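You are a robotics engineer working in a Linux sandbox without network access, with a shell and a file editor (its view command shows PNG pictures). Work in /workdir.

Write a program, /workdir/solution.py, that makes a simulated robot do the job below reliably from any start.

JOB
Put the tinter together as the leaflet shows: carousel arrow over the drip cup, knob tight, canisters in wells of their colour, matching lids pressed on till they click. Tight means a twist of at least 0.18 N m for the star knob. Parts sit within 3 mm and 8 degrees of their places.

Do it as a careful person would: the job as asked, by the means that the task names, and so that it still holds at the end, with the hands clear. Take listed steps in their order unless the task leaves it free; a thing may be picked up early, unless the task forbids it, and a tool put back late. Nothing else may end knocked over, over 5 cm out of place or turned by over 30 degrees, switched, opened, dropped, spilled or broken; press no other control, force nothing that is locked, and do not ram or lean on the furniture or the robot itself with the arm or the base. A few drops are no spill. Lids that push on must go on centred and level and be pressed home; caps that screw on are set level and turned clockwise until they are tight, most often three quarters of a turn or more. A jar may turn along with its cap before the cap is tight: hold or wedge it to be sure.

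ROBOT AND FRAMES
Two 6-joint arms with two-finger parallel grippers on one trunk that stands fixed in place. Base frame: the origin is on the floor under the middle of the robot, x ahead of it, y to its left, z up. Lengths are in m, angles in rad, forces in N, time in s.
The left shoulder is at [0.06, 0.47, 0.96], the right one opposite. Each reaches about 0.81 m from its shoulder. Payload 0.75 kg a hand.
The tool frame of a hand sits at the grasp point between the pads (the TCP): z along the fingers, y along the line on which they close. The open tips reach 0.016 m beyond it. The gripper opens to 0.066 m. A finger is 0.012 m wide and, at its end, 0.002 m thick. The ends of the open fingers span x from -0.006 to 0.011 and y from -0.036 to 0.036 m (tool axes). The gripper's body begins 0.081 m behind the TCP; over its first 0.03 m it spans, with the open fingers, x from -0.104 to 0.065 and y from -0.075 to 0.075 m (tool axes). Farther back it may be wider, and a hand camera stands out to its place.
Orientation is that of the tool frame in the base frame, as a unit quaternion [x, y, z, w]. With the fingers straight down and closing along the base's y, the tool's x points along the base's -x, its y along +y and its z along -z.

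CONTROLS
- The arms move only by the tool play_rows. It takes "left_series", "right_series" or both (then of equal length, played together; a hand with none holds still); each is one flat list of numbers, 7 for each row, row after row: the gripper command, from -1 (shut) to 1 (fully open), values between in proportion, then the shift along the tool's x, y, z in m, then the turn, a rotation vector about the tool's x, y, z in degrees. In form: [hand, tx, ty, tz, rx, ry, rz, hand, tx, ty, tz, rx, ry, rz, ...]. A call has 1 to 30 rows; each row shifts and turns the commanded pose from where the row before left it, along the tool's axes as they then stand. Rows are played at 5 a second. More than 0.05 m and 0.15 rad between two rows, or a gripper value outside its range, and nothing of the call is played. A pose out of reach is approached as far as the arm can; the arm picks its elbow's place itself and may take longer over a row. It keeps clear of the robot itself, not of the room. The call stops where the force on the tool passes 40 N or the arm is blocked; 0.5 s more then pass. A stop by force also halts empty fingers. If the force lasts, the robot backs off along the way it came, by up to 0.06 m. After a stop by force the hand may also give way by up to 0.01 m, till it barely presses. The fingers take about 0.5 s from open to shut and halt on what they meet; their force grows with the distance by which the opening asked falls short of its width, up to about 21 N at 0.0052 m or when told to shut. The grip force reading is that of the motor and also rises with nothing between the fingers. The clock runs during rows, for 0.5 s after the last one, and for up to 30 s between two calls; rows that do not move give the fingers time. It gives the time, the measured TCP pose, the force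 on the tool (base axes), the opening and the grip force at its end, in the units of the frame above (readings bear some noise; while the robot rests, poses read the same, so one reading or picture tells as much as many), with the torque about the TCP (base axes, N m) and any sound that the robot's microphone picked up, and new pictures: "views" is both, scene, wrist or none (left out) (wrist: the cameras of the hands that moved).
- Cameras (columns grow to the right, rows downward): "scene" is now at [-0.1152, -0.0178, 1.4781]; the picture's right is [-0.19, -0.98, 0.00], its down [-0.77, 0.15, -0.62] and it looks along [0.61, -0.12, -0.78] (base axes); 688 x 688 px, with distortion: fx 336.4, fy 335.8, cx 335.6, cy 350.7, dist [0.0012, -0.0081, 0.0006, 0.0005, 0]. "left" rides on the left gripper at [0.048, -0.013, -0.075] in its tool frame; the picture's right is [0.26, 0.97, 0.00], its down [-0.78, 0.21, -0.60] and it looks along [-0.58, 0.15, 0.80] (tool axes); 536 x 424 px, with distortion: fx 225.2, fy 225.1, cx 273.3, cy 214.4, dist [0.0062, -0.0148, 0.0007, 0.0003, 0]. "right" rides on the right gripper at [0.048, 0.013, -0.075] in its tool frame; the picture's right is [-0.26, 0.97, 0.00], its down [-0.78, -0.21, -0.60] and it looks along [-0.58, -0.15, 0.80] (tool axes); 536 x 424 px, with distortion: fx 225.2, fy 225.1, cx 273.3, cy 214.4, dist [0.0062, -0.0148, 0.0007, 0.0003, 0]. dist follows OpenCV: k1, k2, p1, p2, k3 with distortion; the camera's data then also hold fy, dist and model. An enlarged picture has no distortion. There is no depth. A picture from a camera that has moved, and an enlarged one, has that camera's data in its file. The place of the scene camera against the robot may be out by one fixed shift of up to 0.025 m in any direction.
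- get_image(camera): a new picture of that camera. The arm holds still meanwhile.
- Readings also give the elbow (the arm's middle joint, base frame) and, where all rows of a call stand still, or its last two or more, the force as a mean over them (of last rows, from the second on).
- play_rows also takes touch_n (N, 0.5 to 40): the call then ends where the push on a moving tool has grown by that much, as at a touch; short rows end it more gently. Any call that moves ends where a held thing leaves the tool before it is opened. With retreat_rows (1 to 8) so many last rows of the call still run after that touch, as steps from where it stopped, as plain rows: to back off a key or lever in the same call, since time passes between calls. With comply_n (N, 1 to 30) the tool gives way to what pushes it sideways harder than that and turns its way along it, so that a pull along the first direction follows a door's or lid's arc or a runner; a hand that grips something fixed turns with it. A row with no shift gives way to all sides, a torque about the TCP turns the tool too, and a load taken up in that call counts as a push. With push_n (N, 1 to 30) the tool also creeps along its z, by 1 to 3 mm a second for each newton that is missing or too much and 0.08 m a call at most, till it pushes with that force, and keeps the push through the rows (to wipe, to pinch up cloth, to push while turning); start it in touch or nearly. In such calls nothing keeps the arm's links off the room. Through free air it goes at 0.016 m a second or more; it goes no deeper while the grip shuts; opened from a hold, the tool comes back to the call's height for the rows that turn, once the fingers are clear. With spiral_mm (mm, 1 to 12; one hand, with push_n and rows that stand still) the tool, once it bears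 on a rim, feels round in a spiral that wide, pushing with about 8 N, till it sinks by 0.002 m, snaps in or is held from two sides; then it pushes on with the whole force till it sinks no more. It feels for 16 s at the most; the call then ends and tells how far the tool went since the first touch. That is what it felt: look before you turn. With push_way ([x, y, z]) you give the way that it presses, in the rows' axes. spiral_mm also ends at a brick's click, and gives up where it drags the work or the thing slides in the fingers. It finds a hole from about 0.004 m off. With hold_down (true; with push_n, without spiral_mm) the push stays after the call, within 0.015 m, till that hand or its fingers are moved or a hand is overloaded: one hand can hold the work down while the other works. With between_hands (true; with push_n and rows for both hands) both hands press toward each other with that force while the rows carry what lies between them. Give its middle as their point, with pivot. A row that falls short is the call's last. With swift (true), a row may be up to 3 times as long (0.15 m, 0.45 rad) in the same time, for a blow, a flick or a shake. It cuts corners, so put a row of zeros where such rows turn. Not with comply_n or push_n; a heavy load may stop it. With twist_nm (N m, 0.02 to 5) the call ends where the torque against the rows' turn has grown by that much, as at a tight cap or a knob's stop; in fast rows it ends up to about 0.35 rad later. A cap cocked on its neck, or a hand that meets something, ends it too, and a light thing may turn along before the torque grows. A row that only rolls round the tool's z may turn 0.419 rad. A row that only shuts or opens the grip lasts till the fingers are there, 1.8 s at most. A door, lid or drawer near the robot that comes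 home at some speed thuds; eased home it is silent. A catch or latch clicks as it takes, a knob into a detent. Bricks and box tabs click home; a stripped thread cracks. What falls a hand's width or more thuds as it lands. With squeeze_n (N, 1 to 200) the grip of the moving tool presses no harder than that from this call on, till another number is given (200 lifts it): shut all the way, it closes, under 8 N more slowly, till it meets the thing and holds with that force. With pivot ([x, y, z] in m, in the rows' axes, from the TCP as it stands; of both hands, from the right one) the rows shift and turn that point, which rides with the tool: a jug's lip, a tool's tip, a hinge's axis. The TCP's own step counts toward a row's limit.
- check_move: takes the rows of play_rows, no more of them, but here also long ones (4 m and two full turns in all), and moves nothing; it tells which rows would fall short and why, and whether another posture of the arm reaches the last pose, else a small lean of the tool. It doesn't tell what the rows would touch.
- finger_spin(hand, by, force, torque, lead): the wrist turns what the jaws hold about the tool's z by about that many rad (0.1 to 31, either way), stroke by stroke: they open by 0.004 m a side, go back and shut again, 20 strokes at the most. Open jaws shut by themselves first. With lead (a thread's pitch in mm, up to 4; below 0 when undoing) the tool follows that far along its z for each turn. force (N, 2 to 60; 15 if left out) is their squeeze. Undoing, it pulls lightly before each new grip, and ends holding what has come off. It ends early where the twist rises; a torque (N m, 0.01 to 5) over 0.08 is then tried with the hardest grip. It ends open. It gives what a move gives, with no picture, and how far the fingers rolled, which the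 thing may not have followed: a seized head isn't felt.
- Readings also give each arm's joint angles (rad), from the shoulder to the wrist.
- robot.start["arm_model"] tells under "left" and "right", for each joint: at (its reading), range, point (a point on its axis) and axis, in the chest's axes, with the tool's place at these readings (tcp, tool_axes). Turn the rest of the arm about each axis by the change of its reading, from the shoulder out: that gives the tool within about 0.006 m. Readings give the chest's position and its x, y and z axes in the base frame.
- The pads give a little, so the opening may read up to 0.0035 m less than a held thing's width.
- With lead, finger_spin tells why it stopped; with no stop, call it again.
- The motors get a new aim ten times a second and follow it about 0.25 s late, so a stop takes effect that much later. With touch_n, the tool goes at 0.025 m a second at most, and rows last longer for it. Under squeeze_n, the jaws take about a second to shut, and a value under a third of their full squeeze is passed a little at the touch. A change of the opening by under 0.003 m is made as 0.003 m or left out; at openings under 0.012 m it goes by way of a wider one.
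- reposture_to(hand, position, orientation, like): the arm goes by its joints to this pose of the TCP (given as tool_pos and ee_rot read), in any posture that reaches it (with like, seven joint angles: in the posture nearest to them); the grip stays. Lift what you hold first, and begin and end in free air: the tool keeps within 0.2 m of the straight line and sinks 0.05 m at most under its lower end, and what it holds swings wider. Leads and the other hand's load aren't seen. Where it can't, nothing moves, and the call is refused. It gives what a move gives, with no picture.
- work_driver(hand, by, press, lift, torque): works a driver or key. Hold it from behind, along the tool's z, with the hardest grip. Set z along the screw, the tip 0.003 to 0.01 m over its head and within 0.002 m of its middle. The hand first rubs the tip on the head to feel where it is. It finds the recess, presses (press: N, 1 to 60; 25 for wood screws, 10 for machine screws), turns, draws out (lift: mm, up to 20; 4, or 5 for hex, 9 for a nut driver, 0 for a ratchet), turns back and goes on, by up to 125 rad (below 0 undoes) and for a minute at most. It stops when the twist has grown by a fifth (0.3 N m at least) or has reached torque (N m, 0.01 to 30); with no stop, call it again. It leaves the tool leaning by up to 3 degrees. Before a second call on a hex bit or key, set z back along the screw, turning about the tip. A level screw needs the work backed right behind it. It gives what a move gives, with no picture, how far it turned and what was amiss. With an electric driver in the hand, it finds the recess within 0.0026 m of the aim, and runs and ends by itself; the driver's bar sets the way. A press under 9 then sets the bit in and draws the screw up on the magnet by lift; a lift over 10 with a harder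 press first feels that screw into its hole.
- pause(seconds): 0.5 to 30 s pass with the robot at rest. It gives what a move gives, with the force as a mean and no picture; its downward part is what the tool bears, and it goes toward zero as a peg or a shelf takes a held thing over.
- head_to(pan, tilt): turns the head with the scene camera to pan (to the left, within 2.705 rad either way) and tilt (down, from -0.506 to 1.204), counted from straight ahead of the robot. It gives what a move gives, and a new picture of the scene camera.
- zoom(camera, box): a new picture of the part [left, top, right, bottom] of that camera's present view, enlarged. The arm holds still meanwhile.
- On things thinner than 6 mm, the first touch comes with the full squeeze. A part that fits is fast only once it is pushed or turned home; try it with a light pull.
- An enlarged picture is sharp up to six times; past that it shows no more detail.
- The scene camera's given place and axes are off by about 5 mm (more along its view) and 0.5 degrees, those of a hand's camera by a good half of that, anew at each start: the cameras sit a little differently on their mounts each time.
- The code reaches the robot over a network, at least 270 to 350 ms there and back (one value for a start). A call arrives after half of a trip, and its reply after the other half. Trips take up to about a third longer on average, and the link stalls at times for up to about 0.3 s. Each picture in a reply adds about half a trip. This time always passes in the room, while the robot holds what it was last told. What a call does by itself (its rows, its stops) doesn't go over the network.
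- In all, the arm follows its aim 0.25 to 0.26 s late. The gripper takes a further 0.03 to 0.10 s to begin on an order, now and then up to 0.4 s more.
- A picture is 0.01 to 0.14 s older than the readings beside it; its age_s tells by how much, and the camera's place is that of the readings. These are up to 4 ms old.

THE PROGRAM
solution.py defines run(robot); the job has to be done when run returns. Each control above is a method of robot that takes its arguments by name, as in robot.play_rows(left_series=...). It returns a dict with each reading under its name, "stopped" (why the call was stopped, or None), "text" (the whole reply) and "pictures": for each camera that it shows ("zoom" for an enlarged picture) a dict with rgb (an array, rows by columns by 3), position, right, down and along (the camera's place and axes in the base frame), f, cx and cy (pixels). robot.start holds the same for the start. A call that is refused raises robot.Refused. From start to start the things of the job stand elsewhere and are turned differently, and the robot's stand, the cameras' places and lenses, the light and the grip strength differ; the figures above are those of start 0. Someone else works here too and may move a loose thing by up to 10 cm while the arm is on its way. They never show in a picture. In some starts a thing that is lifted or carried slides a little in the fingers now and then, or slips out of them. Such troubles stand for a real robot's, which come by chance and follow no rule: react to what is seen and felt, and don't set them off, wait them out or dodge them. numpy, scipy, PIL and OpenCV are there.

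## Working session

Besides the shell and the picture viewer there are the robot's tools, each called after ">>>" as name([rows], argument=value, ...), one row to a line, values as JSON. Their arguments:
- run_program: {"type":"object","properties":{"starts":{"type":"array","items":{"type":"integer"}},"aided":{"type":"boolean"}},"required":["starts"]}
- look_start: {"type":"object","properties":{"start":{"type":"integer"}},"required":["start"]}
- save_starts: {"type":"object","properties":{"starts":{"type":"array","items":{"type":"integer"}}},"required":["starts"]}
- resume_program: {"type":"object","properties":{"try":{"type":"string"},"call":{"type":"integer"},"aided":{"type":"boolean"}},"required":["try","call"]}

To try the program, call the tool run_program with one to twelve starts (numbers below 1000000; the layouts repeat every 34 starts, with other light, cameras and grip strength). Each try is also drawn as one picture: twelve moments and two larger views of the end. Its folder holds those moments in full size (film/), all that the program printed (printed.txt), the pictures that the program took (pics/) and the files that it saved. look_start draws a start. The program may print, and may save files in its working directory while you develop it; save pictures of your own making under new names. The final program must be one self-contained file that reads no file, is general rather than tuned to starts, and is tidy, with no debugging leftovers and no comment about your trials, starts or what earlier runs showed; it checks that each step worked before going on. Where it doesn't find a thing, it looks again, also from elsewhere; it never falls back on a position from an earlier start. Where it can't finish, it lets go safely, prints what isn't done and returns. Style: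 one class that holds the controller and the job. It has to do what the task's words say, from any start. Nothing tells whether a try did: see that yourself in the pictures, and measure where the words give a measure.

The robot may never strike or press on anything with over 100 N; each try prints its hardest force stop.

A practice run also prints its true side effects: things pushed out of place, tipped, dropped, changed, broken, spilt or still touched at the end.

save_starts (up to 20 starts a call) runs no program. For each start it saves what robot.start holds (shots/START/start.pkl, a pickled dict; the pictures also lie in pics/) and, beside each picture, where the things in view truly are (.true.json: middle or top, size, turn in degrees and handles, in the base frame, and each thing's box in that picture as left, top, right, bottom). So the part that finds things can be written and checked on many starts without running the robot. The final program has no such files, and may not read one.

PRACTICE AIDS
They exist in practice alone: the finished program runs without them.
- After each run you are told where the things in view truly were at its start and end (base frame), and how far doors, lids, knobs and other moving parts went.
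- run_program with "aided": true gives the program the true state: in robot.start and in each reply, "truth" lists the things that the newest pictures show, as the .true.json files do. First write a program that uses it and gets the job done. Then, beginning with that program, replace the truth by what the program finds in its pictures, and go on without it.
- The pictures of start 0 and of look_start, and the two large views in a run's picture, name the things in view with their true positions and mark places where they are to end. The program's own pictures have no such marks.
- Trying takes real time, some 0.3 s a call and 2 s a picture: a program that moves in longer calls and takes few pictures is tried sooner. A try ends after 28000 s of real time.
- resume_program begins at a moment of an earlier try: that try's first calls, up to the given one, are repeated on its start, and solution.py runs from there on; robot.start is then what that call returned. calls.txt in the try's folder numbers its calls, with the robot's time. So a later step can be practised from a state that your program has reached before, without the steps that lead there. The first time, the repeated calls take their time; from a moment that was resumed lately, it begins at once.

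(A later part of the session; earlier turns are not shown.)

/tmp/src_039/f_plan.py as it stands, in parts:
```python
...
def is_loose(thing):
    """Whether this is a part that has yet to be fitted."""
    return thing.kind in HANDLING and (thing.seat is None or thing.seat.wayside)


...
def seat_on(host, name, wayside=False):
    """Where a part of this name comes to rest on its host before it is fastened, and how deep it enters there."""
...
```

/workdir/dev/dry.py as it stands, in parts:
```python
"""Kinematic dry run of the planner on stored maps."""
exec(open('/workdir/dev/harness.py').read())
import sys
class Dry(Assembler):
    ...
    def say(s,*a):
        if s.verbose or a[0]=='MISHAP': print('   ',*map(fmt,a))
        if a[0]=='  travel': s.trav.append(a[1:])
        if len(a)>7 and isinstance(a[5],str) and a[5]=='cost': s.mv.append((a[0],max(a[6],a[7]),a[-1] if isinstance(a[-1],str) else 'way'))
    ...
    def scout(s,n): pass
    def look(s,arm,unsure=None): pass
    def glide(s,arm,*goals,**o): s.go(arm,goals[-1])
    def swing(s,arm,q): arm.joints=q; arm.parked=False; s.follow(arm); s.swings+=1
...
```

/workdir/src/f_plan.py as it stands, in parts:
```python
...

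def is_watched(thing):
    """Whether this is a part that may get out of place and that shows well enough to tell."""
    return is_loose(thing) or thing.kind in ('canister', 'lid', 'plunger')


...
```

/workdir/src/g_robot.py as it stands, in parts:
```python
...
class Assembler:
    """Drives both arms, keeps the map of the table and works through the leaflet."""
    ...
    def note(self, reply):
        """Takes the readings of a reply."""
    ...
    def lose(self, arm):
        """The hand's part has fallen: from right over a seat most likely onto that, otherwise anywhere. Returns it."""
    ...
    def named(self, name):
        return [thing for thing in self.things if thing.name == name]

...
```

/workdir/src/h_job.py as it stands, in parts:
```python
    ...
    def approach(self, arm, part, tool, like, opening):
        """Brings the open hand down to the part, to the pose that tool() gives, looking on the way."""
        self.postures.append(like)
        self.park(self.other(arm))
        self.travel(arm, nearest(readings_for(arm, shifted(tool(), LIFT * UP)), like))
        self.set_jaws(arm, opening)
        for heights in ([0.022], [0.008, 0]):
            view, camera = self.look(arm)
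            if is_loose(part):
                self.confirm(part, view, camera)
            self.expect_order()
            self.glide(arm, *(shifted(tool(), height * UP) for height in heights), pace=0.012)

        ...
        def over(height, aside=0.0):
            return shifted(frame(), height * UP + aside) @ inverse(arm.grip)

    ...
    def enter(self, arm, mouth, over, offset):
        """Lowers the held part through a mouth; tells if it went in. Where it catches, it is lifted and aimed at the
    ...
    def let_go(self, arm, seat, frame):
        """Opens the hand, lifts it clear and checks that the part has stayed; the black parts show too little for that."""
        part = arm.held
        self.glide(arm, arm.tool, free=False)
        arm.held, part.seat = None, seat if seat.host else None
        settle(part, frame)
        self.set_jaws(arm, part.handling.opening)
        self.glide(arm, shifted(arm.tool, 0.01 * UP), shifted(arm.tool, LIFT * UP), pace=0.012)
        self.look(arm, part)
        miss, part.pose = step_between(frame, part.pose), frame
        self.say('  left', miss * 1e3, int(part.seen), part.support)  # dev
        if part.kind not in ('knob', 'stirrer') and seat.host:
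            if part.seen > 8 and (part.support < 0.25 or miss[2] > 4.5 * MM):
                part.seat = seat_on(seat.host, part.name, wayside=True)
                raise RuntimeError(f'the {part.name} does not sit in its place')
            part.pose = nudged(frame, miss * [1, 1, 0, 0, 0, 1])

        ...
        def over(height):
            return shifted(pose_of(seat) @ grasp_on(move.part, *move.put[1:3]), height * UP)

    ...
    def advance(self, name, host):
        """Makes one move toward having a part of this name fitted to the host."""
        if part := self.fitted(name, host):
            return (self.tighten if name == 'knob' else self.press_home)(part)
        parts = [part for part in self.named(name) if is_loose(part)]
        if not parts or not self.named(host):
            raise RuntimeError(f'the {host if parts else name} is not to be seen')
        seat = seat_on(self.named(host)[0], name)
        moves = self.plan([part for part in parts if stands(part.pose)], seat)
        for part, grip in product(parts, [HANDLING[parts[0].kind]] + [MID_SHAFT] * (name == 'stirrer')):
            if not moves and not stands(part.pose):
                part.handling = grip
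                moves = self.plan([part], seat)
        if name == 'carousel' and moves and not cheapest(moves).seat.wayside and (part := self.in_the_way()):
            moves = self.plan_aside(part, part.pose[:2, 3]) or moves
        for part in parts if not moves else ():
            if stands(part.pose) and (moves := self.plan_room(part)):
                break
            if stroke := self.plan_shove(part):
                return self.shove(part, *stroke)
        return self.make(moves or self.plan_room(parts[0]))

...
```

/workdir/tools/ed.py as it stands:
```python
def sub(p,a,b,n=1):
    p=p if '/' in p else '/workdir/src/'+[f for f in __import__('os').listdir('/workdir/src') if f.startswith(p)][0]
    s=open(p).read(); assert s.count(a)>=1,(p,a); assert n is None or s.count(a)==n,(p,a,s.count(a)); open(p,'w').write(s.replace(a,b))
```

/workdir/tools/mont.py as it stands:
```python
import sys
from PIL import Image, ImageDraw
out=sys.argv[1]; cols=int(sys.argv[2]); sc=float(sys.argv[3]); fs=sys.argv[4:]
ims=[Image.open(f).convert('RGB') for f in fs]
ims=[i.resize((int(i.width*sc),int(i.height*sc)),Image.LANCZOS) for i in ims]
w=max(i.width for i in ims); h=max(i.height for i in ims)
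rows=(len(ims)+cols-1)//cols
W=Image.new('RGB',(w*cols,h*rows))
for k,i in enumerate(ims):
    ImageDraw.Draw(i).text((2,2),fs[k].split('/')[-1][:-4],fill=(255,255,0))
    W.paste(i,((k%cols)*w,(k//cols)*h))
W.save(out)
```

```bash
cd /workdir && python - <<'E'
exec(open('tools/ed.py').read())
sub('f_','''def is_watched(thing):
    """Whether this is a part that may get out of place and that shows well enough to tell."""
    return is_loose(thing) or thing.kind in ('canister', 'lid', 'plunger')
''','''def shows(thing):
    """Whether pictures can tell if this is in its place; the black parts show too little in their seats."""
    return not (thing.seat and thing.kind in ('knob', 'stirrer'))


def is_watched(thing):
    """Whether this is a part that may get out of place and that shows well enough to tell."""
    return is_loose(thing) and shows(thing) or thing.kind in ('canister', 'lid', 'plunger')
''')
sub('h_','''            if is_loose(part):
                self.confirm''','''            if is_loose(part) and shows(part):
                self.confirm''')
sub('h_','''checks that the part has stayed; the black parts show too little for that."""''','''checks that the part has stayed."""''')
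sub('h_','''        if part.kind not in ('knob', 'stirrer') and seat.host:''','''        if seat.host and shows(part):''')
sub('h_','''        seat = seat_on(self.named(host)[0], name)
''','''        seat = seat_on(self.named(host)[0], name)
        parts = [part for part in parts if part.seat and part.seat.host is seat.host] or parts
''')
# harness: drop a part over its seat
s=open('dev/harness.py').read()
s=s.replace('''    def look(s,arm,unsure=None):
''','''    def enter(s,arm,mouth,over,offset):
        drops=s.cfg.get('seatdrop',{}).get(arm.held.kind)
        if drops and mouth==arm.seat.mouths[-1] and not arm.seat.wayside:
            d=drops.pop(0)
            if d is not None:
                s.glide(arm,over(d[0]*MM,np.array([d[1],0,0])*MM),pace=8*MM,free=False)
                s.say('DROPPING at seat',arm.held.name,d); wide=min((arm.width+.008)/.033-1,1)
                s.robot.play_rows(**{arm.name+'_series':[wide,0,0,0,0,0,0]*3}); arm.jaws=wide
                s.note(s.robot.pause(seconds=.5))
                raise RuntimeError(f'the {s.lose(arm).name} was dropped')
        return Assembler.enter(s,arm,mouth,over,offset)
    def look(s,arm,unsure=None):
''',1)
open('dev/harness.py','w').write(s)
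E
cat > dev/cfg.json <<'E'
{"until":20,
"starts":{
"1":{"seatdrop":{"cup":[[15,0]],"spacer":[[12,0]],"knob":[[10,0]],"canister":[[20,0],null,[22,4]],"stirrer":[[78,0],null,[40,0]],"lid":[[30,0],null,[50,0]],"plunger":[[62,0],null,[30,0]]}}
}}
E
python dev/dry.py 1 2>&1 | tail -3
```

```text
1 runs/008_start103
The tinter is assembled.
   moves 27 swings 187 tight travels 0 high 4 57s [('carousel', 1.0, 'way'), ('green canister', 1.1, 'way'), ('blue lid', 1.8, 'way'), ('spacer', 1.6, 'way'), ('knob', 1.6, 'way'), ('stroke110', 1.4, 'final'), ('plunger', 2.1, 'way'), ('plunger', 4.4, 'final')]
```

>>> run_program(starts=[1,2])

```text
start 1: the program ran to its end; ended at 751 s after 490 calls; force stops 0; side effects: none; picture: runs/041_start1/film.png
truly, at the start (base frame, m): drip cup middle [0.355, 0.323, 0.756], turned -115.0 degrees; tinter carousel middle [0.455, 0.137, 0.757], turned -88.0 degrees; brass spacer middle [0.516, 0.339, 0.744], turned -116.0 degrees; red tint canister middle [0.4, -0.405, 0.777], turned 2.0 degrees; tint stirrer middle [0.645, -0.259, 0.794], turned -10.0 degrees; pump plunger middle [0.726, -0.272, 0.799], turned -73.0 degrees; yellow tint canister middle [0.314, -0.153, 0.777], turned 31.0 degrees; tint stirrer middle [0.624, -0.334, 0.794], turned -9.0 degrees; pump plunger middle [0.741, -0.319, 0.799], turned -73.0 degrees; blue tint canister middle [0.337, -0.488, 0.777], turned -13.0 degrees; tint stirrer middle [0.634, -0.422, 0.794], turned -15.0 degrees; pump plunger middle [0.755, -0.367, 0.799], turned -73.0 degrees; green tint canister middle [0.425, -0.217, 0.777], turned -5.0 degrees; tint stirrer middle [0.717, -0.496, 0.794], turned 18.0 degrees; pump plunger middle [0.769, -0.415, 0.799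], turned -73.0 degrees; star knob middle [0.708, 0.273, 0.754], turned -52.0 degrees
truly, at the end (base frame, m): drip cup middle [0.45, -0.11, 0.764], turned -103.0 degrees; tinter carousel middle [0.54, -0.11, 0.827], turned -90.0 degrees; brass spacer middle [0.54, -0.11, 0.848], turned -172.0 degrees; red tint canister middle [0.4, -0.405, 0.777], turned 2.0 degrees; tint stirrer middle [0.645, -0.259, 0.794], turned -10.0 degrees; pump plunger middle [0.726, -0.272, 0.799], turned -73.0 degrees; yellow tint canister middle [0.314, -0.153, 0.777], turned 31.0 degrees; tint stirrer middle [0.624, -0.334, 0.794], turned -9.0 degrees; pump plunger middle [0.741, -0.319, 0.799], turned -73.0 degrees; blue tint canister middle [0.337, -0.488, 0.777], turned -13.0 degrees; tint stirrer middle [0.634, -0.422, 0.794], turned -15.0 degrees; pump plunger middle [0.755, -0.367, 0.799], turned -73.0 degrees; green tint canister middle [0.416, -0.606, 0.777], turned 1.0 degrees; tint stirrer middle [0.717, -0.496, 0.794], turned 18.0 degrees; pump plunger middle [0.769, -0.415, 0.799], turned -73.0 degrees; star knob middle [0.708, 0.273, 0.754], turned -52.0 degrees
Trouble: the cup was dropped.
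Trouble: the spacer was dropped.
Trouble: the fingers missed the spacer.
Trouble: the spacer is not to be seen.
Trouble: the spacer is not to be seen.
Trouble: the spacer is not to be seen.
Trouble: the spacer is not to be seen.
Trouble: the spacer is not to be seen.
Trouble: the spacer is not to be seen.
Trouble: the spacer is not to be seen.
Trouble: the spacer is not to be seen.
Trouble: the spacer is not to be seen.
Giving up: the spacer step could not be finished.
Not done: spacer on the carousel, knob on the base, green canister on the carousel, red canister on the carousel, blue canister on the carousel, yellow canister on the carousel, stirrer on the green canister, stirrer on the red canister, stirrer on the blue canister, stirrer on the yellow canister, green lid on the green canister, red lid on the red canister, blue lid on the blue canister, yellow lid on the yellow canister, plunger on the green canister, plunger on the red canister, plunger on the blue canister, plunger on the yellow canister

start 2: the program ran to its end; ended at 1051 s after 623 calls; force stops 0; side effects: none; picture: runs/041_start2/film.png
truly, at the start (base frame, m): drip cup middle [0.418, 0.337, 0.756], turned -120.0 degrees; tinter carousel middle [0.499, 0.152, 0.757], turned -93.0 degrees; brass spacer middle [0.518, 0.356, 0.744], turned -63.0 degrees; red tint canister middle [0.425, -0.408, 0.777], turned -31.0 degrees; tint stirrer middle [0.605, -0.231, 0.794], turned 19.0 degrees; pump plunger middle [0.771, -0.27, 0.799], turned -106.0 degrees; yellow tint canister middle [0.389, -0.243, 0.777], turned 30.0 degrees; tint stirrer middle [0.639, -0.347, 0.794], turned 6.0 degrees; pump plunger middle [0.757, -0.318, 0.799], turned -106.0 degrees;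 blue tint canister middle [0.314, -0.383, 0.777], turned -15.0 degrees; tint stirrer middle [0.601, -0.412, 0.794], turned 13.0 degrees; pump plunger middle [0.743, -0.366, 0.799], turned -106.0 degrees; green tint canister middle [0.412, -0.329, 0.777], turned 0.0 degrees; tint stirrer middle [0.643, -0.496, 0.794], turned 0.0 degrees; pump plunger middle [0.729, -0.414, 0.799], turned -106.0 degrees; star knob middle [0.692, 0.327, 0.754], turned -110.0 degrees
truly, at the end (base frame, m): drip cup middle [0.449, -0.11, 0.764], turned -112.0 degrees; tinter carousel middle [0.54, -0.111, 0.827], turned -90.0 degrees; brass spacer middle [0.54, -0.11, 0.848], turned -124.0 degrees; red tint canister middle [0.488, -0.06, 0.853], turned 135.0 degrees; tint stirrer middle [0.348, -0.15, 0.794], turned 51.0 degrees; pump plunger middle [0.771, -0.27, 0.799], turned -106.0 degrees; yellow tint canister middle [0.49, -0.162, 0.853], turned -135.0 degrees; tint stirrer middle [0.639, -0.347, 0.794], turned 6.0 degrees; pump plunger middle [0.757, -0.318, 0.799], turned -106.0 degrees; blue tint canister middle [0.572, -0.156, 0.86], turned -176.0 degrees; tint stirrer middle [0.601, -0.412, 0.794], turned 13.0 degrees; pump plunger middle [0.743, -0.366, 0.799], turned -106.0 degrees; green tint canister middle [0.591, -0.06, 0.853], turned 45.0 degrees; tint stirrer middle [0.643, -0.496, 0.794], turned 0.0 degrees; pump plunger middle [0.729, -0.414, 0.799], turned -106.0 degrees; star knob middle [0.54, -0.11, 0.867], turned 141.0 degrees
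73 t112 STOP stopped (right hand): the held thing left the tool; the commanded pose is now the measured
Trouble: the blue lid slipped out of the fingers.
400 t680 STOP stopped (right hand): the held thing left the tool; the commanded pose is now the measured
Trouble: the blue canister slipped out of the fingers.
475 t803 STOP stopped (right hand): the held thing left the tool; the commanded pose is now the measured
Trouble: the blue canister slipped out of the fingers.
Trouble: the blue canister does not sit in its place.
Trouble: the blue canister is not where it was.
Trouble: no hand can bring the part to its place.
Trouble: no hand can bring the part to its place.
Trouble: no hand can bring the part to its place.
Trouble: no hand can bring the part to its place.
Trouble: no hand can bring the part to its place.
Trouble: no hand can bring the part to its place.
Trouble: no hand can bring the part to its place.
Trouble: no hand can bring the part to its place.
Trouble: no hand can bring the part to its place.
Trouble: no hand can bring the part to its place.
Trouble: no hand can bring the part to its place.
Trouble: no hand can bring the part to its place.
Trouble: no hand can bring the part to its place.
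Giving up: the canister step could not be finished.
Not done: blue canister on the carousel, stirrer on the green canister, stirrer on the red canister, stirrer on the blue canister, stirrer on the yellow canister, green lid on the green canister, red lid on the red canister, blue lid on the blue canister, yellow lid on the yellow canister, plunger on the green canister, plunger on the red canister, plunger on the blue canister, plunger on the yellow canister
```

```bash
cd /workdir && grep -v "  survey\|   look\|travel" runs/041_start1/trace.txt | cut -c1-200 | grep -A14 "DROPPING at seat spacer"; echo; grep -v "  survey\|   look" runs/041_start2/trace.txt | cut -c1-260 | awk '$1>=385' | head -75; python dev/t_slips.py 41
```

```text
225 t317 DROPPING at seat spacer [12, 0]
227 t320 MISHAP the spacer was dropped
233 t324 == checkpoint 2
233 t324 spacer right lean/heading [30.0 0.0] 0.00 cost 1.91 1.91 final
242 t341   width 35.5 miss [0.6 0.3 -1.4 1.1 0.6 1.1] 57 0.93
242 t341 MISHAP the fingers missed the spacer
250 t349   seek spacer
250 t349 == checkpoint 2
253 t356   seek spacer
256 t360   seek spacer
261 t369   seek spacer
266 t378   seek spacer
270 t385   seek spacer
274 t393   seek spacer
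277 t397   seek spacer

   REFUSED reposture_to {'hand': 'left', 'position': [0.578, 0.157, 0.913], 'like': [0.585, 0.495, 0.0, 1.646, 2.162, -0.151, 0.734], 'orientation': [0.831, -0.334, 0.444, 0.02]}
385 t658   left [-0.7 0.5 0.3 -1.7 -2.6 4.9] 105 0.81
385 t658 == checkpoint 6
385 t658 blue canister right lean/heading [30.0 140.0] 140.00 cost 1.01 1.40 final
385 t658   travel 0.05 0.04 0.04
395 t673   width 44.8 miss [0.1 -0.0 0.2 1.1 -1.0 1.0] 131 0.90
398 t676   travel 0.05 0.04 0.04
400 t680 STOP stopped (right hand): the held thing left the tool; the commanded pose is now the measured one
400 t680 MISHAP the blue canister slipped out of the fingers
402 t682   travel 0.05 0 0
406 t684   seek blue canister (np.float64(0.17), [0.476, -0.272, 0.763], np.float64(0.0))
406 t684   seek yellow canister (np.float64(0.55), [0.369, -0.229, 0.74], np.float64(1.0))
406 t684 == checkpoint 6
406 t684 yellow canister right lean/heading [30.0 140.0] 140.00 cost 1.16 1.41 final
406 t684   travel 0.05 0 0
413 t700   width 44.8 miss [0.4 1.3 -0.1 6.0 0.4 1.0] 128 0.87
416 t702   travel 0.05 0.13 0.04
   REFUSED reposture_to {'hand': 'right', 'position': [0.479, -0.159, 0.977], 'like': [0.76, 0.312, 0.0, 1.524, 2.734, -0.913, 0.792], 'orientation': [0.962, 0.075, 0.263, -0.005]}
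419 t709 refused [6.1 3.6 15.1 15.8 3.7 8.1] [7.6 3.4 15.3 27.3 -9.1 8.0]
424 t716   above 10.60 [0.0 0.6 18.2] [0.0 0.0 0.0]
426 t719   PECK yellow canister 10.60 0 [0.2 -0.3 4.7]
428 t722   seen [0.1 0.0 0.3 0.0 -0.6 -1.2]
432 t727   left [0.6 -0.5 0.4 2.3 -1.9 -0.9] 109 0.93
432 t727 == checkpoint 7
432 t727 blue canister right lean/heading [60.0 50.0] 50.00 cost 4.49 2.85 [0.0 0.0 1.0 340.0 43.0 740.0]
432 t727   travel 0.05 0.04 0.13
442 t752   width 45.2 miss [1.0 1.4 0.8 1.1 -0.8 1.8] 168 0.85
445 t754   travel 0.05 0.13 0.20
   REFUSED reposture_to {'hand': 'right', 'position': [0.426, -0.076, 1.022], 'like': [0.897, 0.125, 0.0, 1.89, 1.984, -0.22, 0.023], 'orientation': [0.501, 0.706, 0.48, 0.143]}
447 t759 refused [8.2 0.3 20.6 24.8 -7.9 -13.3] [8.9 1.3 19.1 19.9 -2.2 0.2]
   REFUSED reposture_to {'hand': 'right', 'position': [0.327, 0.04, 1.043], 'like': [0.969, 0.226, 0.0, 1.748, 1.495, 0.352, 1.375], 'orientation': [0.619, 0.56, 0.45, -0.318]}
449 t763 refused [8.9 1.3 19.2 19.6 -2.3 0.5] [9.6 2.3 17.7 15.0 3.5 13.7]
456 t773   seen [0.3 -0.3 0.8 4.2 3.4 2.7]
460 t778   left [0.0 -0.1 0.1 0.3 -1.7 0.7] 123 0.84
460 t778 == checkpoint 7
460 t778 blue canister right lean/heading [20.0 20.0] 20.00 cost 1.59 2.03 final
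460 t778   travel 0.05 0.08 0.08
471 t796   width 45.2 miss [1.7 0.1 0.7 2.4 -2.9 0.5] 124 0.85
474 t799   travel 0.05 0.20 0.08
475 t803 STOP stopped (right hand): the held thing left the tool; the commanded pose is now the measured one
475 t803 MISHAP the blue canister slipped out of the fingers
477 t806   travel 0.05 0 0
484 t813   seek blue canister (np.float64(0.27), [0.243, -0.054, 0.763], np.float64(-0.0))
484 t813 == checkpoint 7
484 t813 blue canister right lean/heading [90.0 270.0] 270.00 cost 10.88 8.78 [-0.5 0.9 0.0 418.5 11.1 763.0]
484 t813   travel 0.05 0 0.04
493 t847   width 45.2 miss [0.8 0.8 0.3 4.3 0.6 -2.3] 149 0.75
496 t849   travel 0.05 0.13 0.04
   REFUSED reposture_to {'hand': 'right', 'position': [0.363, 0.071, 0.846], 'like': [1.134, 0.856, 0.0, 0.995, 2.861, -0.968, -0.877], 'orientation': [0.473, 0.857, 0.174, 0.105]}
499 t855 refused [10.5 6.6 12.0 15.5 3.1 -8.9] [11.3 8.7 10.1 28.6 -9.7 -8.8]
506 t865   seen [-0.9 0.4 0.6 2.4 0.5 -2.3]
510 t870   left [-0.2 -0.1 0.0 6.9 4.0 -1.5] 149 0.77
510 t870 == checkpoint 7
510 t870 blue canister left lean/heading [40.0 290.0] -70.00 cost 2.31 1.21 [0.0 0.0 1.0 340.0 42.5 740.0]
510 t870   travel 0.05 0.08 0
513 t886   travel 0.05 0 0
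521 t899   width 45.2 miss [1.0 -0.4 -0.3 -1.7 -1.5 -2.2] 168 0.51
524 t902   travel 0.05 0.08 0.08
   REFUSED reposture_to {'hand': 'left', 'position': [0.4, 0.107, 0.89], 'like': [0.809, 0.277, 0.0, 1.949, 0.08, 0.272, 1.018], 'orientation': [-0.132, 0.939, -0.264, 0.175]}
526 t906 refused [8.5 2.5 21.3 -7.3 -2.0 4.9] [8.1 2.8 19.7 0.8 2.7 10.1]
534 t919   seen [1.7 1.2 0.2 10.0 -6.0 -4.2]
538 t924   left [0.6 0.4 0.1 2.0 -7.2 -0.0] 101 0.76
538 t924 == checkpoint 7
538 t924 blue canister right lean/heading [30.0 140.0] 140.00 cost 1.17 1.61 final
538 t924   travel 0.05 0 0
539 t928   travel 0.05 0 0.04
549 t944   width 45.2 miss [-2.0 1.4 1.4 6.2 5.2 2.5] 128 0.74
552 t946   travel 0.05 0.20 0.08
558 t955   above 10.60 [0.2 -1.0 16.5] [0.0 0.0 0.0]
560 t958   PECK blue canister 10.60 0 [-0.3 0.2 7.2]
562 t961   seen [0.9 0.4 6.8 -10.2 -0.8 -9.5]
564 t964   seen [1.0 0.1 6.7 -2.3 2.4 -5.0]
568 t969   left [1.1 -1.7 5.5 33.8 26.9 -0.0] 107 0.64
568 t969 MISHAP the blue canister does not sit in its place
570 t972   travel 0.05 0 0
041_start1 9 []
041_start2 18 ['#3 blue lid call+5 up 151 side 253 -> 137 mm z1.0', '#12 blue canister call+5 up 117 side 177 -> 47 mm z0.0', '#15 blue canister call+4 up 238 side 3 -> 133 mm z-0.0']
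3 27
```

```bash
cd /workdir && grep -v "  survey\|travel" runs/041_start2/trace.txt | cut -c1-260 | awk '$1>=506' | head -70; ls runs/041_start2/*.jpg | sed 's/.*\///' | awk -F'[_.]' '$2>500 && $2<600' | sort -t_ -k2 -n | tr '\n' ' '; python tools/mont.py /tmp/m.jpg 3 0.45 runs/041_start2/look_{518,520,522,535,541,545,547,550,558}.jpg
```

```text
   REFUSED reposture_to {'hand': 'left', 'position': [0.578, 0.157, 0.913], 'like': [0.585, 0.495, 0.0, 1.646, 2.162, -0.151, 0.734], 'orientation': [0.831, -0.334, 0.444, 0.02]}
   REFUSED reposture_to {'hand': 'right', 'position': [0.479, -0.159, 0.977], 'like': [0.76, 0.312, 0.0, 1.524, 2.734, -0.913, 0.792], 'orientation': [0.962, 0.075, 0.263, -0.005]}
   REFUSED reposture_to {'hand': 'right', 'position': [0.426, -0.076, 1.022], 'like': [0.897, 0.125, 0.0, 1.89, 1.984, -0.22, 0.023], 'orientation': [0.501, 0.706, 0.48, 0.143]}
   REFUSED reposture_to {'hand': 'right', 'position': [0.327, 0.04, 1.043], 'like': [0.969, 0.226, 0.0, 1.748, 1.495, 0.352, 1.375], 'orientation': [0.619, 0.56, 0.45, -0.318]}
   REFUSED reposture_to {'hand': 'right', 'position': [0.363, 0.071, 0.846], 'like': [1.134, 0.856, 0.0, 0.995, 2.861, -0.968, -0.877], 'orientation': [0.473, 0.857, 0.174, 0.105]}
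506 t865     look [0.0 0.2 0.1 -0.5 0.2 -0.1] held 150 0.71 [0.0 -0.0 -0.1 0.4 0.2 0.2] 
506 t865   seen [-0.9 0.4 0.6 2.4 0.5 -2.3]
510 t870     look [0.3 -0.4 -0.2 0.7 -1.0 -0.3] 
510 t870   left [-0.2 -0.1 0.0 6.9 4.0 -1.5] 149 0.77
510 t870 == checkpoint 7
510 t870 blue canister left lean/heading [40.0 290.0] -70.00 cost 2.31 1.21 [0.0 0.0 1.0 340.0 42.5 740.0]
517 t892     look [-1.7 -1.7 1.5 1.2 -4.5 15.1] [('green canister', 52, 0.33), ('red canister', 63, 0.41), ('yellow canister', 45, 0.4)]
519 t895     look [-0.1 -0.1 0.1 -0.3 0.6 0.4] [('base', 59, 0.44), ('green canister', 53, 0.32), ('red canister', 62, 0.37), ('yellow canister', 39, 0.38)]
521 t899   width 45.2 miss [1.0 -0.4 -0.3 -1.7 -1.5 -2.2] 168 0.51
522 t899     look [0.0 -0.1 -0.1 0.4 0.4 -0.1] held 73 0.01 [0.5 -1.0 -0.1 2.8 1.9 -1.2] [('green canister', 32, 0.44), ('yellow canister', 36, 0.42)]
524 t902     look [0.1 0.1 0.0 0.1 -0.5 -0.4] held 163 0.00 [-0.0 -0.4 -0.0 -0.8 -0.5 -2.7] [('green canister', 24, 0.38), ('yellow canister', 39, 0.41)]
   REFUSED reposture_to {'hand': 'left', 'position': [0.4, 0.107, 0.89], 'like': [0.809, 0.277, 0.0, 1.949, 0.08, 0.272, 1.018], 'orientation': [-0.132, 0.939, -0.264, 0.175]}
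526 t906 refused [8.5 2.5 21.3 -7.3 -2.0 4.9] [8.1 2.8 19.7 0.8 2.7 10.1]
530 t914     look [-0.5 -0.0 -0.0 -4.8 -3.9 1.4] held 113 0.73 [0.4 0.2 0.0 3.1 -5.1 -0.5] 
532 t916     look [-0.3 0.0 -0.3 -1.8 -1.5 -0.1] held 113 0.75 [0.3 0.2 0.1 2.0 -3.9 -0.4] 
534 t919     look [0.3 -0.5 0.5 7.6 -1.5 -4.1] held 115 0.74 [0.1 0.0 0.1 0.3 -1.8 -0.1] 
534 t919   seen [1.7 1.2 0.2 10.0 -6.0 -4.2]
538 t924     look [-0.9 -1.8 -0.2 2.8 3.5 8.3] [('base', 74, 0.43)]
538 t924   left [0.6 0.4 0.1 2.0 -7.2 -0.0] 101 0.76
538 t924 == checkpoint 7
538 t924 blue canister right lean/heading [30.0 140.0] 140.00 cost 1.17 1.61 final
545 t937     look [-0.3 -0.4 -0.1 -0.4 -0.4 0.7] 
547 t940     look [0.0 -0.1 0.0 -0.4 -0.2 -0.2] 
549 t944   width 45.2 miss [-2.0 1.4 1.4 6.2 5.2 2.5] 128 0.74
550 t944     look [-0.1 0.0 -0.0 0.1 0.0 -0.1] held 122 0.68 [0.2 -0.3 0.7 -3.9 -2.9 0.4] 
552 t946     look [-0.1 0.1 -0.1 0.2 0.2 0.3] held 121 0.71 [0.3 0.0 -0.0 0.3 -4.0 0.2] 
556 t952     look [0.7 -0.0 1.4 1.4 0.7 -0.8] held 122 0.78 [0.2 -0.0 0.1 -0.6 -2.4 -2.1] [('red lid', 43, 0.42), ('knob', 23, 0.35)]
558 t955     look [-0.1 -0.0 -0.1 0.3 -0.2 -0.1] held 122 0.77 [0.1 -0.0 0.1 -0.7 -2.0 -0.9] [('red lid', 44, 0.43), ('knob', 26, 0.35)]
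558 t955   above 10.60 [0.2 -1.0 16.5] [0.0 0.0 0.0]
560 t958     look [-0.3 -0.1 0.1 0.5 0.0 0.3] held 121 0.82 [-0.0 -1.2 0.2 -17.9 0.6 -1.3] [('knob', 29, 0.41)]
560 t958   PECK blue canister 10.60 0 [-0.3 0.2 7.2]
562 t961     look [-0.2 -0.1 -0.0 -0.2 0.3 -0.0] held 122 0.67 [0.2 -1.6 0.3 -24.4 -1.1 -2.1] [('knob', 29, 0.38)]
562 t961   seen [0.9 0.4 6.8 -10.2 -0.8 -9.5]
564 t964     look [0.2 0.3 -0.0 0.4 -0.2 0.1] held 121 0.65 [-0.0 -0.9 0.1 -13.0 0.2 0.9] [('knob', 29, 0.41)]
564 t964   seen [1.0 0.1 6.7 -2.3 2.4 -5.0]
568 t969     look [0.3 -0.0 -0.1 -0.4 0.0 -0.4] [('red lid', 44, 0.43)]
568 t969   left [1.1 -1.7 5.5 33.8 26.9 -0.0] 107 0.64
568 t969 MISHAP the blue canister does not sit in its place
576 t979 == checkpoint 7
576 t979 blue canister right lean/heading [30.0 40.0] 40.00 cost 1.87 1.86 final
580 t989     look [0.2 0.2 -0.1 -4.5 1.0 -1.0] [('blue canister', 109, 0.15)]
580 t989   refit blue canister 0.15 0.41 [1.7 -4.6 0.0 -0.0 -0.0 -2310.2]
580 t989 MISHAP the blue canister is not where it was
587 t998   seek blue canister (np.float64(0.28), [0.699, -0.189, 0.814], np.float64(-1.0))
587 t998 == checkpoint 7
587 t998 MISHAP no hand can bring the part to its place
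590 t998 == checkpoint 7
590 t998 MISHAP no hand can bring the part to its place
593 t998 == checkpoint 7
593 t998 MISHAP no hand can bring the part to its place
596 t998 == checkpoint 7
596 t998 MISHAP no hand can bring the part to its place
599 t998 == checkpoint 7
599 t998 MISHAP no hand can bring the part to its place
602 t998 == checkpoint 7
602 t998 MISHAP no hand can bring the part to its place
605 t998 == checkpoint 7
605 t998 MISHAP no hand can bring the part to its place
608 t998 == checkpoint 7
608 t998 MISHAP no hand can bring the part to its place
611 t998 == checkpoint 7
611 t998 MISHAP no hand can bring the part to its place
614 t998 == checkpoint 7
614 t998 MISHAP no hand can bring the part to its place
617 t998 == checkpoint 7
look_502.jpg look_504.jpg look_506.jpg look_510.jpg look_517.jpg look_519.jpg look_522.jpg look_524.jpg look_530.jpg look_532.jpg look_534.jpg look_538.jpg look_545.jpg look_547.jpg look_550.jpg look_552.jpg look_556.jpg look_558.jpg look_560.jpg look_562.jpg look_564.jpg look_568.jpg survey_576.jpg look_580.jpg survey_587.jpg survey_590.jpg survey_593.jpg survey_596.jpg survey_599.jpg Traceback (most recent call last):
  File "/workdir/tools/mont.py", line 4, in <module>
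    ims=[Image.open(f).convert('RGB') for f in fs]
         ~~~~~~~~~~^^^
    fp = builtins.open(filename, "rb")
FileNotFoundError: [Errno 2] No such file or directory: 'runs/041_start2/look_518.jpg'
```

```bash
cd /workdir && python tools/mont.py /tmp/m.jpg 3 0.45 runs/041_start2/look_{510,519,522,524,530,538,547,558,568}.jpg
```

```text
(no output)
```

View /tmp/m.jpg

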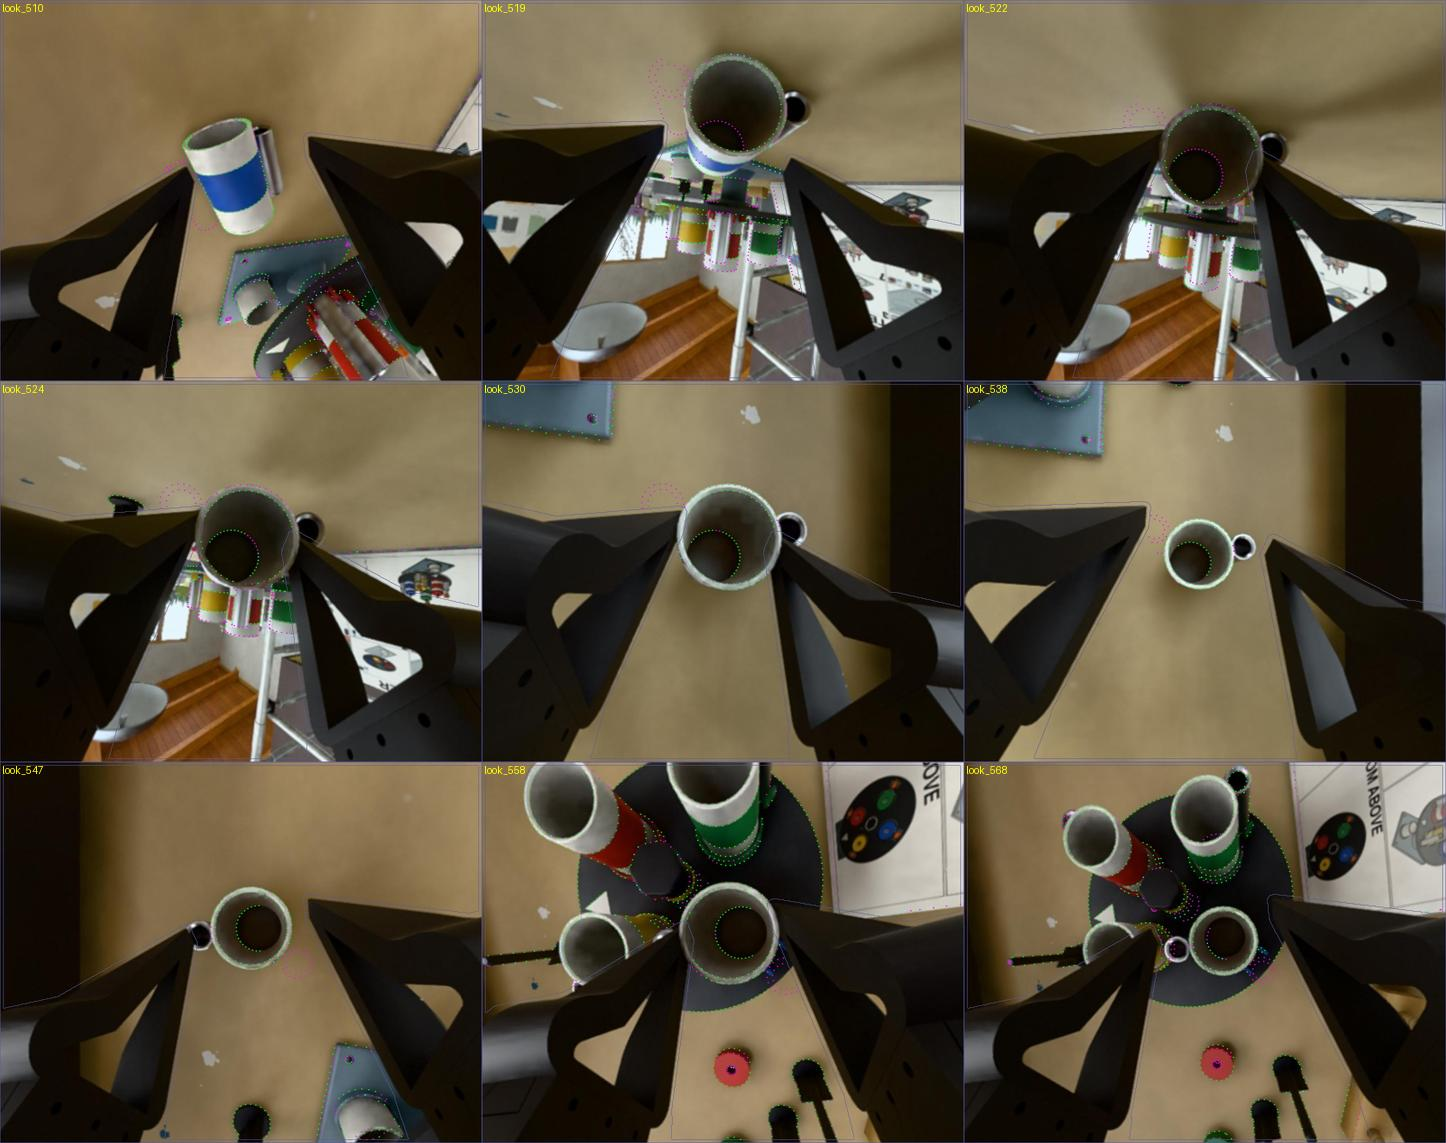

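```bash
cd /workdir && cat src/c_vision.py | sed -n 95,290p; grep -l "looks.pkl" dev/*.py; ls runs/041_start2/pics | head -8
```

```text
    return depth, colour, owner


def outline(form, eye, spacing):
    """Points and tangents along the edges and silhouettes of a shape, seen from eye in its own frame."""
    points, tangents = [], []
    for cx, cy, r, z, gap_x, gap_y, gap_cos in form.circles:
        angles = np.linspace(0, 2 * np.pi, int(np.clip(2 * np.pi * r / spacing, 12, 160)), endpoint=False)
        angles = angles[np.cos(angles) * gap_x + np.sin(angles) * gap_y < gap_cos - 0.03]
        c, s = np.cos(angles), np.sin(angles)
        points.append(np.c_[cx + r * c, cy + r * s, z + 0 * c])
        tangents.append(np.c_[-s, c, 0 * c])
    lines = list(form.lines)
    for cx, cy, r0, z0, r1, z1, gap_x, gap_y, gap_cos in form.faces[form.faces[:, 3] != form.faces[:, 5]]:
        cosine = (r0 + (r1 - r0) / (z1 - z0) * (eye[2] - z0)) / max(np.hypot(eye[0] - cx, eye[1] - cy), 1e-9)
        if abs(cosine) < 1:
            for angle in np.arctan2(eye[1] - cy, eye[0] - cx) + np.array([1, -1]) * np.arccos(cosine):
                c, s = np.cos(angle), np.sin(angle)
                if c * gap_x + s * gap_y < gap_cos:
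                    lines.append(np.array([[cx + r0 * c, cy + r0 * s, z0], [cx + r1 * c, cy + r1 * s, z1]]))
    for start, end in lines:
        length = np.linalg.norm(end - start)
        count = min(int(length * np.linalg.norm(np.cross(end - start, eye - start))
                        / (length * np.linalg.norm(eye - start)) / spacing), 40)
        points.append(start + np.outer((np.arange(count) + 1) / (count + 1), end - start))
        tangents.append(np.tile((end - start) / length, (count, 1)))
    return np.vstack(points), np.vstack(tangents)


def visible_edges(view, camera, bodies, wanted, pitch=5.0):
    """Edge samples of the wanted bodies that the view should show, with the change of tone across each.

    The lids may mirror the lamps; glossy is the change of tone where they do."""
    eye, (height, width) = camera[:3, 3], view.blind.shape
    found = []
    for index in wanted:
        thing = bodies[index]
        middle = carry(inverse(camera) @ thing.pose, thing.shape.middle)
        bound = (np.maximum(view.centre, [width, height] - view.centre) / view.focal) * middle[2]
        if middle[2] < -thing.shape.reach or np.any(np.abs(middle[:2]) > bound + 2 * thing.shape.reach):
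            continue
        local, tangents = outline(thing.shape, carry(inverse(thing.pose), eye), pitch * np.linalg.norm(middle) / view.focal[0])
        points = carry(thing.pose, local)
        pixels = project(view, camera, points)
        along = project(view, camera, points + 1e-4 * tangents @ thing.pose[:3, :3].T) - pixels
        keep = np.all((pixels > 0) & (pixels < [width - 1, height - 1]), 1) & ((points - eye) @ camera[:3, 2] > 0.02)
        keep[keep] = view.blind[pixels[keep, 1].astype(int), pixels[keep, 0].astype(int)] == 0
        normals = along[keep, ::-1] * [-1, 1] / np.linalg.norm(along[keep], axis=1)[:, None]
        found.append((np.full(keep.sum(), index), local[keep], points[keep], pixels[keep], normals))
    if not found:
        found = [(np.zeros(0, int), np.zeros((0, 3)), np.zeros((0, 3)), np.zeros((0, 2)), np.zeros((0, 2)))]
    owner, local, points, pixels, normals = (np.concatenate(column) for column in zip(*found))
    sides = pixels + np.array([-1.6, -0.15, 0.15, 1.6])[:, None, None] * normals
    depth, colour, met = cast(bodies, eye, rays(view, camera, sides.reshape(-1, 2)))
    shiny = np.array([thing.kind == 'lid' for thing in bodies] + [False])[met, None]
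    depth, tones = depth.reshape(4, -1), tone(colour).reshape(4, -1, 3)
    sheen = tone(np.where(shiny, 0.8 * colour + 50, colour)).reshape(4, -1, 3)
    distance = np.linalg.norm(points - eye, axis=1)
    change = tones[3] - tones[0]
    clean = np.linalg.norm(change - (tones[2] - tones[1]), axis=1) < 0.5 * np.linalg.norm(change, axis=1)
    keep = (depth[1:3].max(0) > distance - 0.7 * MM) & (np.abs(depth[1:3] - distance).min(0) < 4 * MM)
    keep &= (depth.min(0) > distance - 12 * MM) & clean & (np.linalg.norm(change, axis=1) > 0.25)
    return Record(owner=owner[keep], local=local[keep], points=points[keep], pixels=pixels[keep], normals=normals[keep],
                  change=change[keep], glossy=(sheen[3] - sheen[0])[keep])


def some(edges, chosen):
    return Record(**{name: column[chosen] for name, column in vars(edges).items()})


def likeness(seen, expected):
    """0 to 1: how well a change of tone agrees with the expected one; shadows make brightness count for less."""
    seen, expected = (change - 0.6 * change.mean(-1, keepdims=True) for change in (seen, expected))
    size = np.linalg.norm(expected, axis=-1)
    along = np.sum(seen * expected, -1) / size
    agreement = np.clip(along / (np.linalg.norm(seen, axis=-1) + 0.01), 0, 1)
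    return agreement ** 6 * np.clip(along / size / 0.5, 0, 1)


def edge_scores(view, pixels, normals, change, blur):
    """Mean likeness of the edges for each row of trial pixels (trials x edges x 2), on a blurred picture."""
    if blur not in view.slopes:
        soft = cv2.GaussianBlur(tone(view.rgb), (0, 0), blur)
        view.slopes[blur] = [cv2.Sobel(soft, cv2.CV_32F, k, 1 - k, scale=0.2 * np.hypot(blur, 1)) for k in (1, 0)]
    scores = []
    normals = np.broadcast_to(normals, pixels.shape).astype(np.float32)
    for part in np.array_split(np.arange(len(pixels)), len(pixels) // 4000 + 1):
        where = pixels[part].astype(np.float32)
        dx, dy = (cv2.remap(slope, where, None, cv2.INTER_NEAREST) for slope in view.slopes[blur])
        scores.append(likeness(dx * normals[part, :, :1] + dy * normals[part, :, 1:], change).mean(1))
    return np.concatenate(scores)


def image_motion(view, camera, points, pivot):
    """Pixel motion (points x 2 x 6) of the points when they are shifted and turned about the pivot."""
    local = carry(inverse(camera), points)
    by_shift = np.zeros((len(points), 2, 3))
    by_shift[:, 0, 0] = by_shift[:, 1, 1] = 1
    by_shift[:, :, 2] = -local[:, :2] / local[:, 2:]
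    by_shift = (by_shift * view.focal[:, None] / local[:, 2, None, None]) @ camera[:3, :3].T
    return np.concatenate([by_shift, np.cross((points - pivot)[:, None], by_shift)], 2)


def rough_step(view, camera, edges, pivot, doubt):
    """The step of these edges about the pivot that suits the picture best: a narrowing random search."""
    dice = np.random.default_rng(0)
    edges = some(edges, dice.permutation(len(edges.owner))[:220])
    if len(edges.owner) < 8:
        return np.zeros(6)
    motion = image_motion(view, camera, edges.points, pivot) @ doubt
    reach = np.median(np.linalg.norm(motion, axis=(1, 2)))
    trials = np.vstack([np.zeros(6), 1.3 * dice.standard_normal((1200, 6))])
    for narrowing in (0.4, 0.2, 0.1, 0):
        blur = float(np.clip(2 ** np.round(np.log2(reach * (narrowing + 0.05) * 0.5)), 1, 4))
        pixels = edges.pixels + np.einsum('nij,tj->tni', motion, trials, optimize=True)
        scores = edge_scores(view, pixels, edges.normals, edges.change, blur)
        best = trials[np.argsort(-scores * np.exp(-0.01 * np.sum(trials ** 2, 1)))[:10]]
        trials = np.vstack([best, np.repeat(best, 50, 0) + narrowing * dice.standard_normal((500, 6))])
    return doubt @ best[0]


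def match_edges(view, edges, reach):
    """For each sample, the offset along its normal to the likeliest edge in the picture, and its likeness."""
    if not len(edges.owner):
        return np.zeros(0), np.zeros(0)
    offsets = np.arange(-reach - 3, reach + 3.1, 0.5)
    across = edges.normals[:, None, ::-1] * [-1, 1]
    where = edges.pixels[:, None] + offsets[:, None] * edges.normals[:, None]
    profile = sum(cv2.remap(view.rgb, (where + k * across).astype(np.float32), None, cv2.INTER_LINEAR,
                            borderMode=cv2.BORDER_REPLICATE) for k in (-1.2, 0, 1.2)) / 3
    tones = tone(profile)
    like = np.maximum(*(likeness(tones[:, 10:-2] - tones[:, 2:-10], change[:, None]) for change in (edges.change, edges.glossy)))
    rise = np.sum((profile[:, 2:] - profile[:, :-2]) * edges.change[:, None], 2)
    before, here, after = rise[:, 4:-6], rise[:, 5:-5], rise[:, 6:-4]
    peak = (here >= before) & (here > after) & (here > 0)
    offsets = offsets[6:-6]
    strength = np.sqrt(np.abs(here) / (np.abs(here).max(1, keepdims=True) + 1e-6))
    best = np.argmax(peak * like * strength / (1 + (offsets / reach) ** 2), 1)
    at = np.arange(len(best)), best
    bend = np.minimum(before[at] + after[at] - 2 * here[at], -1e-6)
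    return offsets[best] + np.clip(0.25 * (before[at] - after[at]) / bend, -0.5, 0.5), like[at] * peak[at]


def fit(views, camera, camera_spread, bodies, spreads, reaches=(5, 3, 2)):
    """Refines the camera's pose and those of the bodies in spreads (index -> spread) on the views' edges.

    Bodies are changed in place and get .seen (edge samples) and .support (the share that matched).
    Returns the camera's pose and its covariance."""
    wanted = list(spreads)
    scale = block_diag(camera_spread, *spreads.values())
    starts, camera_start = [bodies[i].pose for i in wanted], camera
    state = np.zeros(len(scale))
    for reach in reaches:
        rows, gaps, likes, owners = [np.zeros((0, len(scale)))], [[]], [[]], [[]]
        for view in views:
            edges = visible_edges(view, camera, bodies, wanted)
            gap, like = match_edges(view, edges, reach)
            row = np.zeros((len(gap), len(scale)))
            row[:, :6] = -np.einsum('ni,nij->nj', edges.normals, image_motion(view, camera, edges.points, camera[:3, 3]))
            for k, index in enumerate(wanted, 1):
                own = edges.owner == index
                motion = image_motion(view, camera, edges.points[own], bodies[index].pose[:3, 3])
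                row[own, 6 * k:6 * k + 6] = np.einsum('ni,nij->nj', edges.normals[own], motion)
            for column, part in zip((rows, gaps, likes, owners), (row @ scale, gap, like, edges.owner)):
                column.append(part)
        rows, gaps, likes, owners = map(np.concatenate, (rows, gaps, likes, owners))
        step = np.zeros(len(scale))
        for width in np.geomspace(reach, max(0.2 * reach, 0.5), 6):
            weights = likes * (likes > 0.15) / (1 + ((gaps - rows @ step) / width) ** 2) ** 2
            system = (rows.T * weights) @ rows + np.eye(len(scale))
            step = np.linalg.solve(system, rows.T @ (weights * gaps) - state)
        state += step
        moves = (scale @ state).reshape(-1, 6)
        camera = nudged(camera_start, moves[0])
        for index, start, move in zip(wanted, starts, moves[1:]):
            bodies[index].pose = nudged(start, move)
    good = (np.abs(gaps - rows @ step) < 1.0) & (likes > 0.25)
    for index in wanted:
        own = owners == index
        bodies[index].seen, bodies[index].support = own.sum(), good[own].sum() / max(own.sum(), 1)
    return camera, camera_spread @ np.linalg.inv(system)[:6, :6] @ camera_spread.T


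def find_mount(view, mount, width):
    """The camera's true pose in the tool frame, from the outline of the fingers, and the share that matched."""
    aloft = pose([0, 0, 2], rotation([np.pi, 0, 0]))
    fingers = [body(name, aloft @ pose([0, side * width / 2, 0])) for name, side in (('finger', 1), ('other finger', -1))]
    mask_fingers(view, mount, width, [KNUCKLE], 3 * MM)
    camera, _ = fit([view], aloft @ mount, spread(2, 2, 2, .2, .2, .2), fingers, dict.fromkeys((0, 1), FIXED),
                    reaches=(12, 6, 3, 2))
    return inverse(aloft) @ camera, min(finger.support for finger in fingers)
dev/harness.py
dev/replay.py
000_left.json
000_left.png
000_right.json
000_right.png
000_scene.json
000_scene.png
005_zoom.json
005_zoom.png
```

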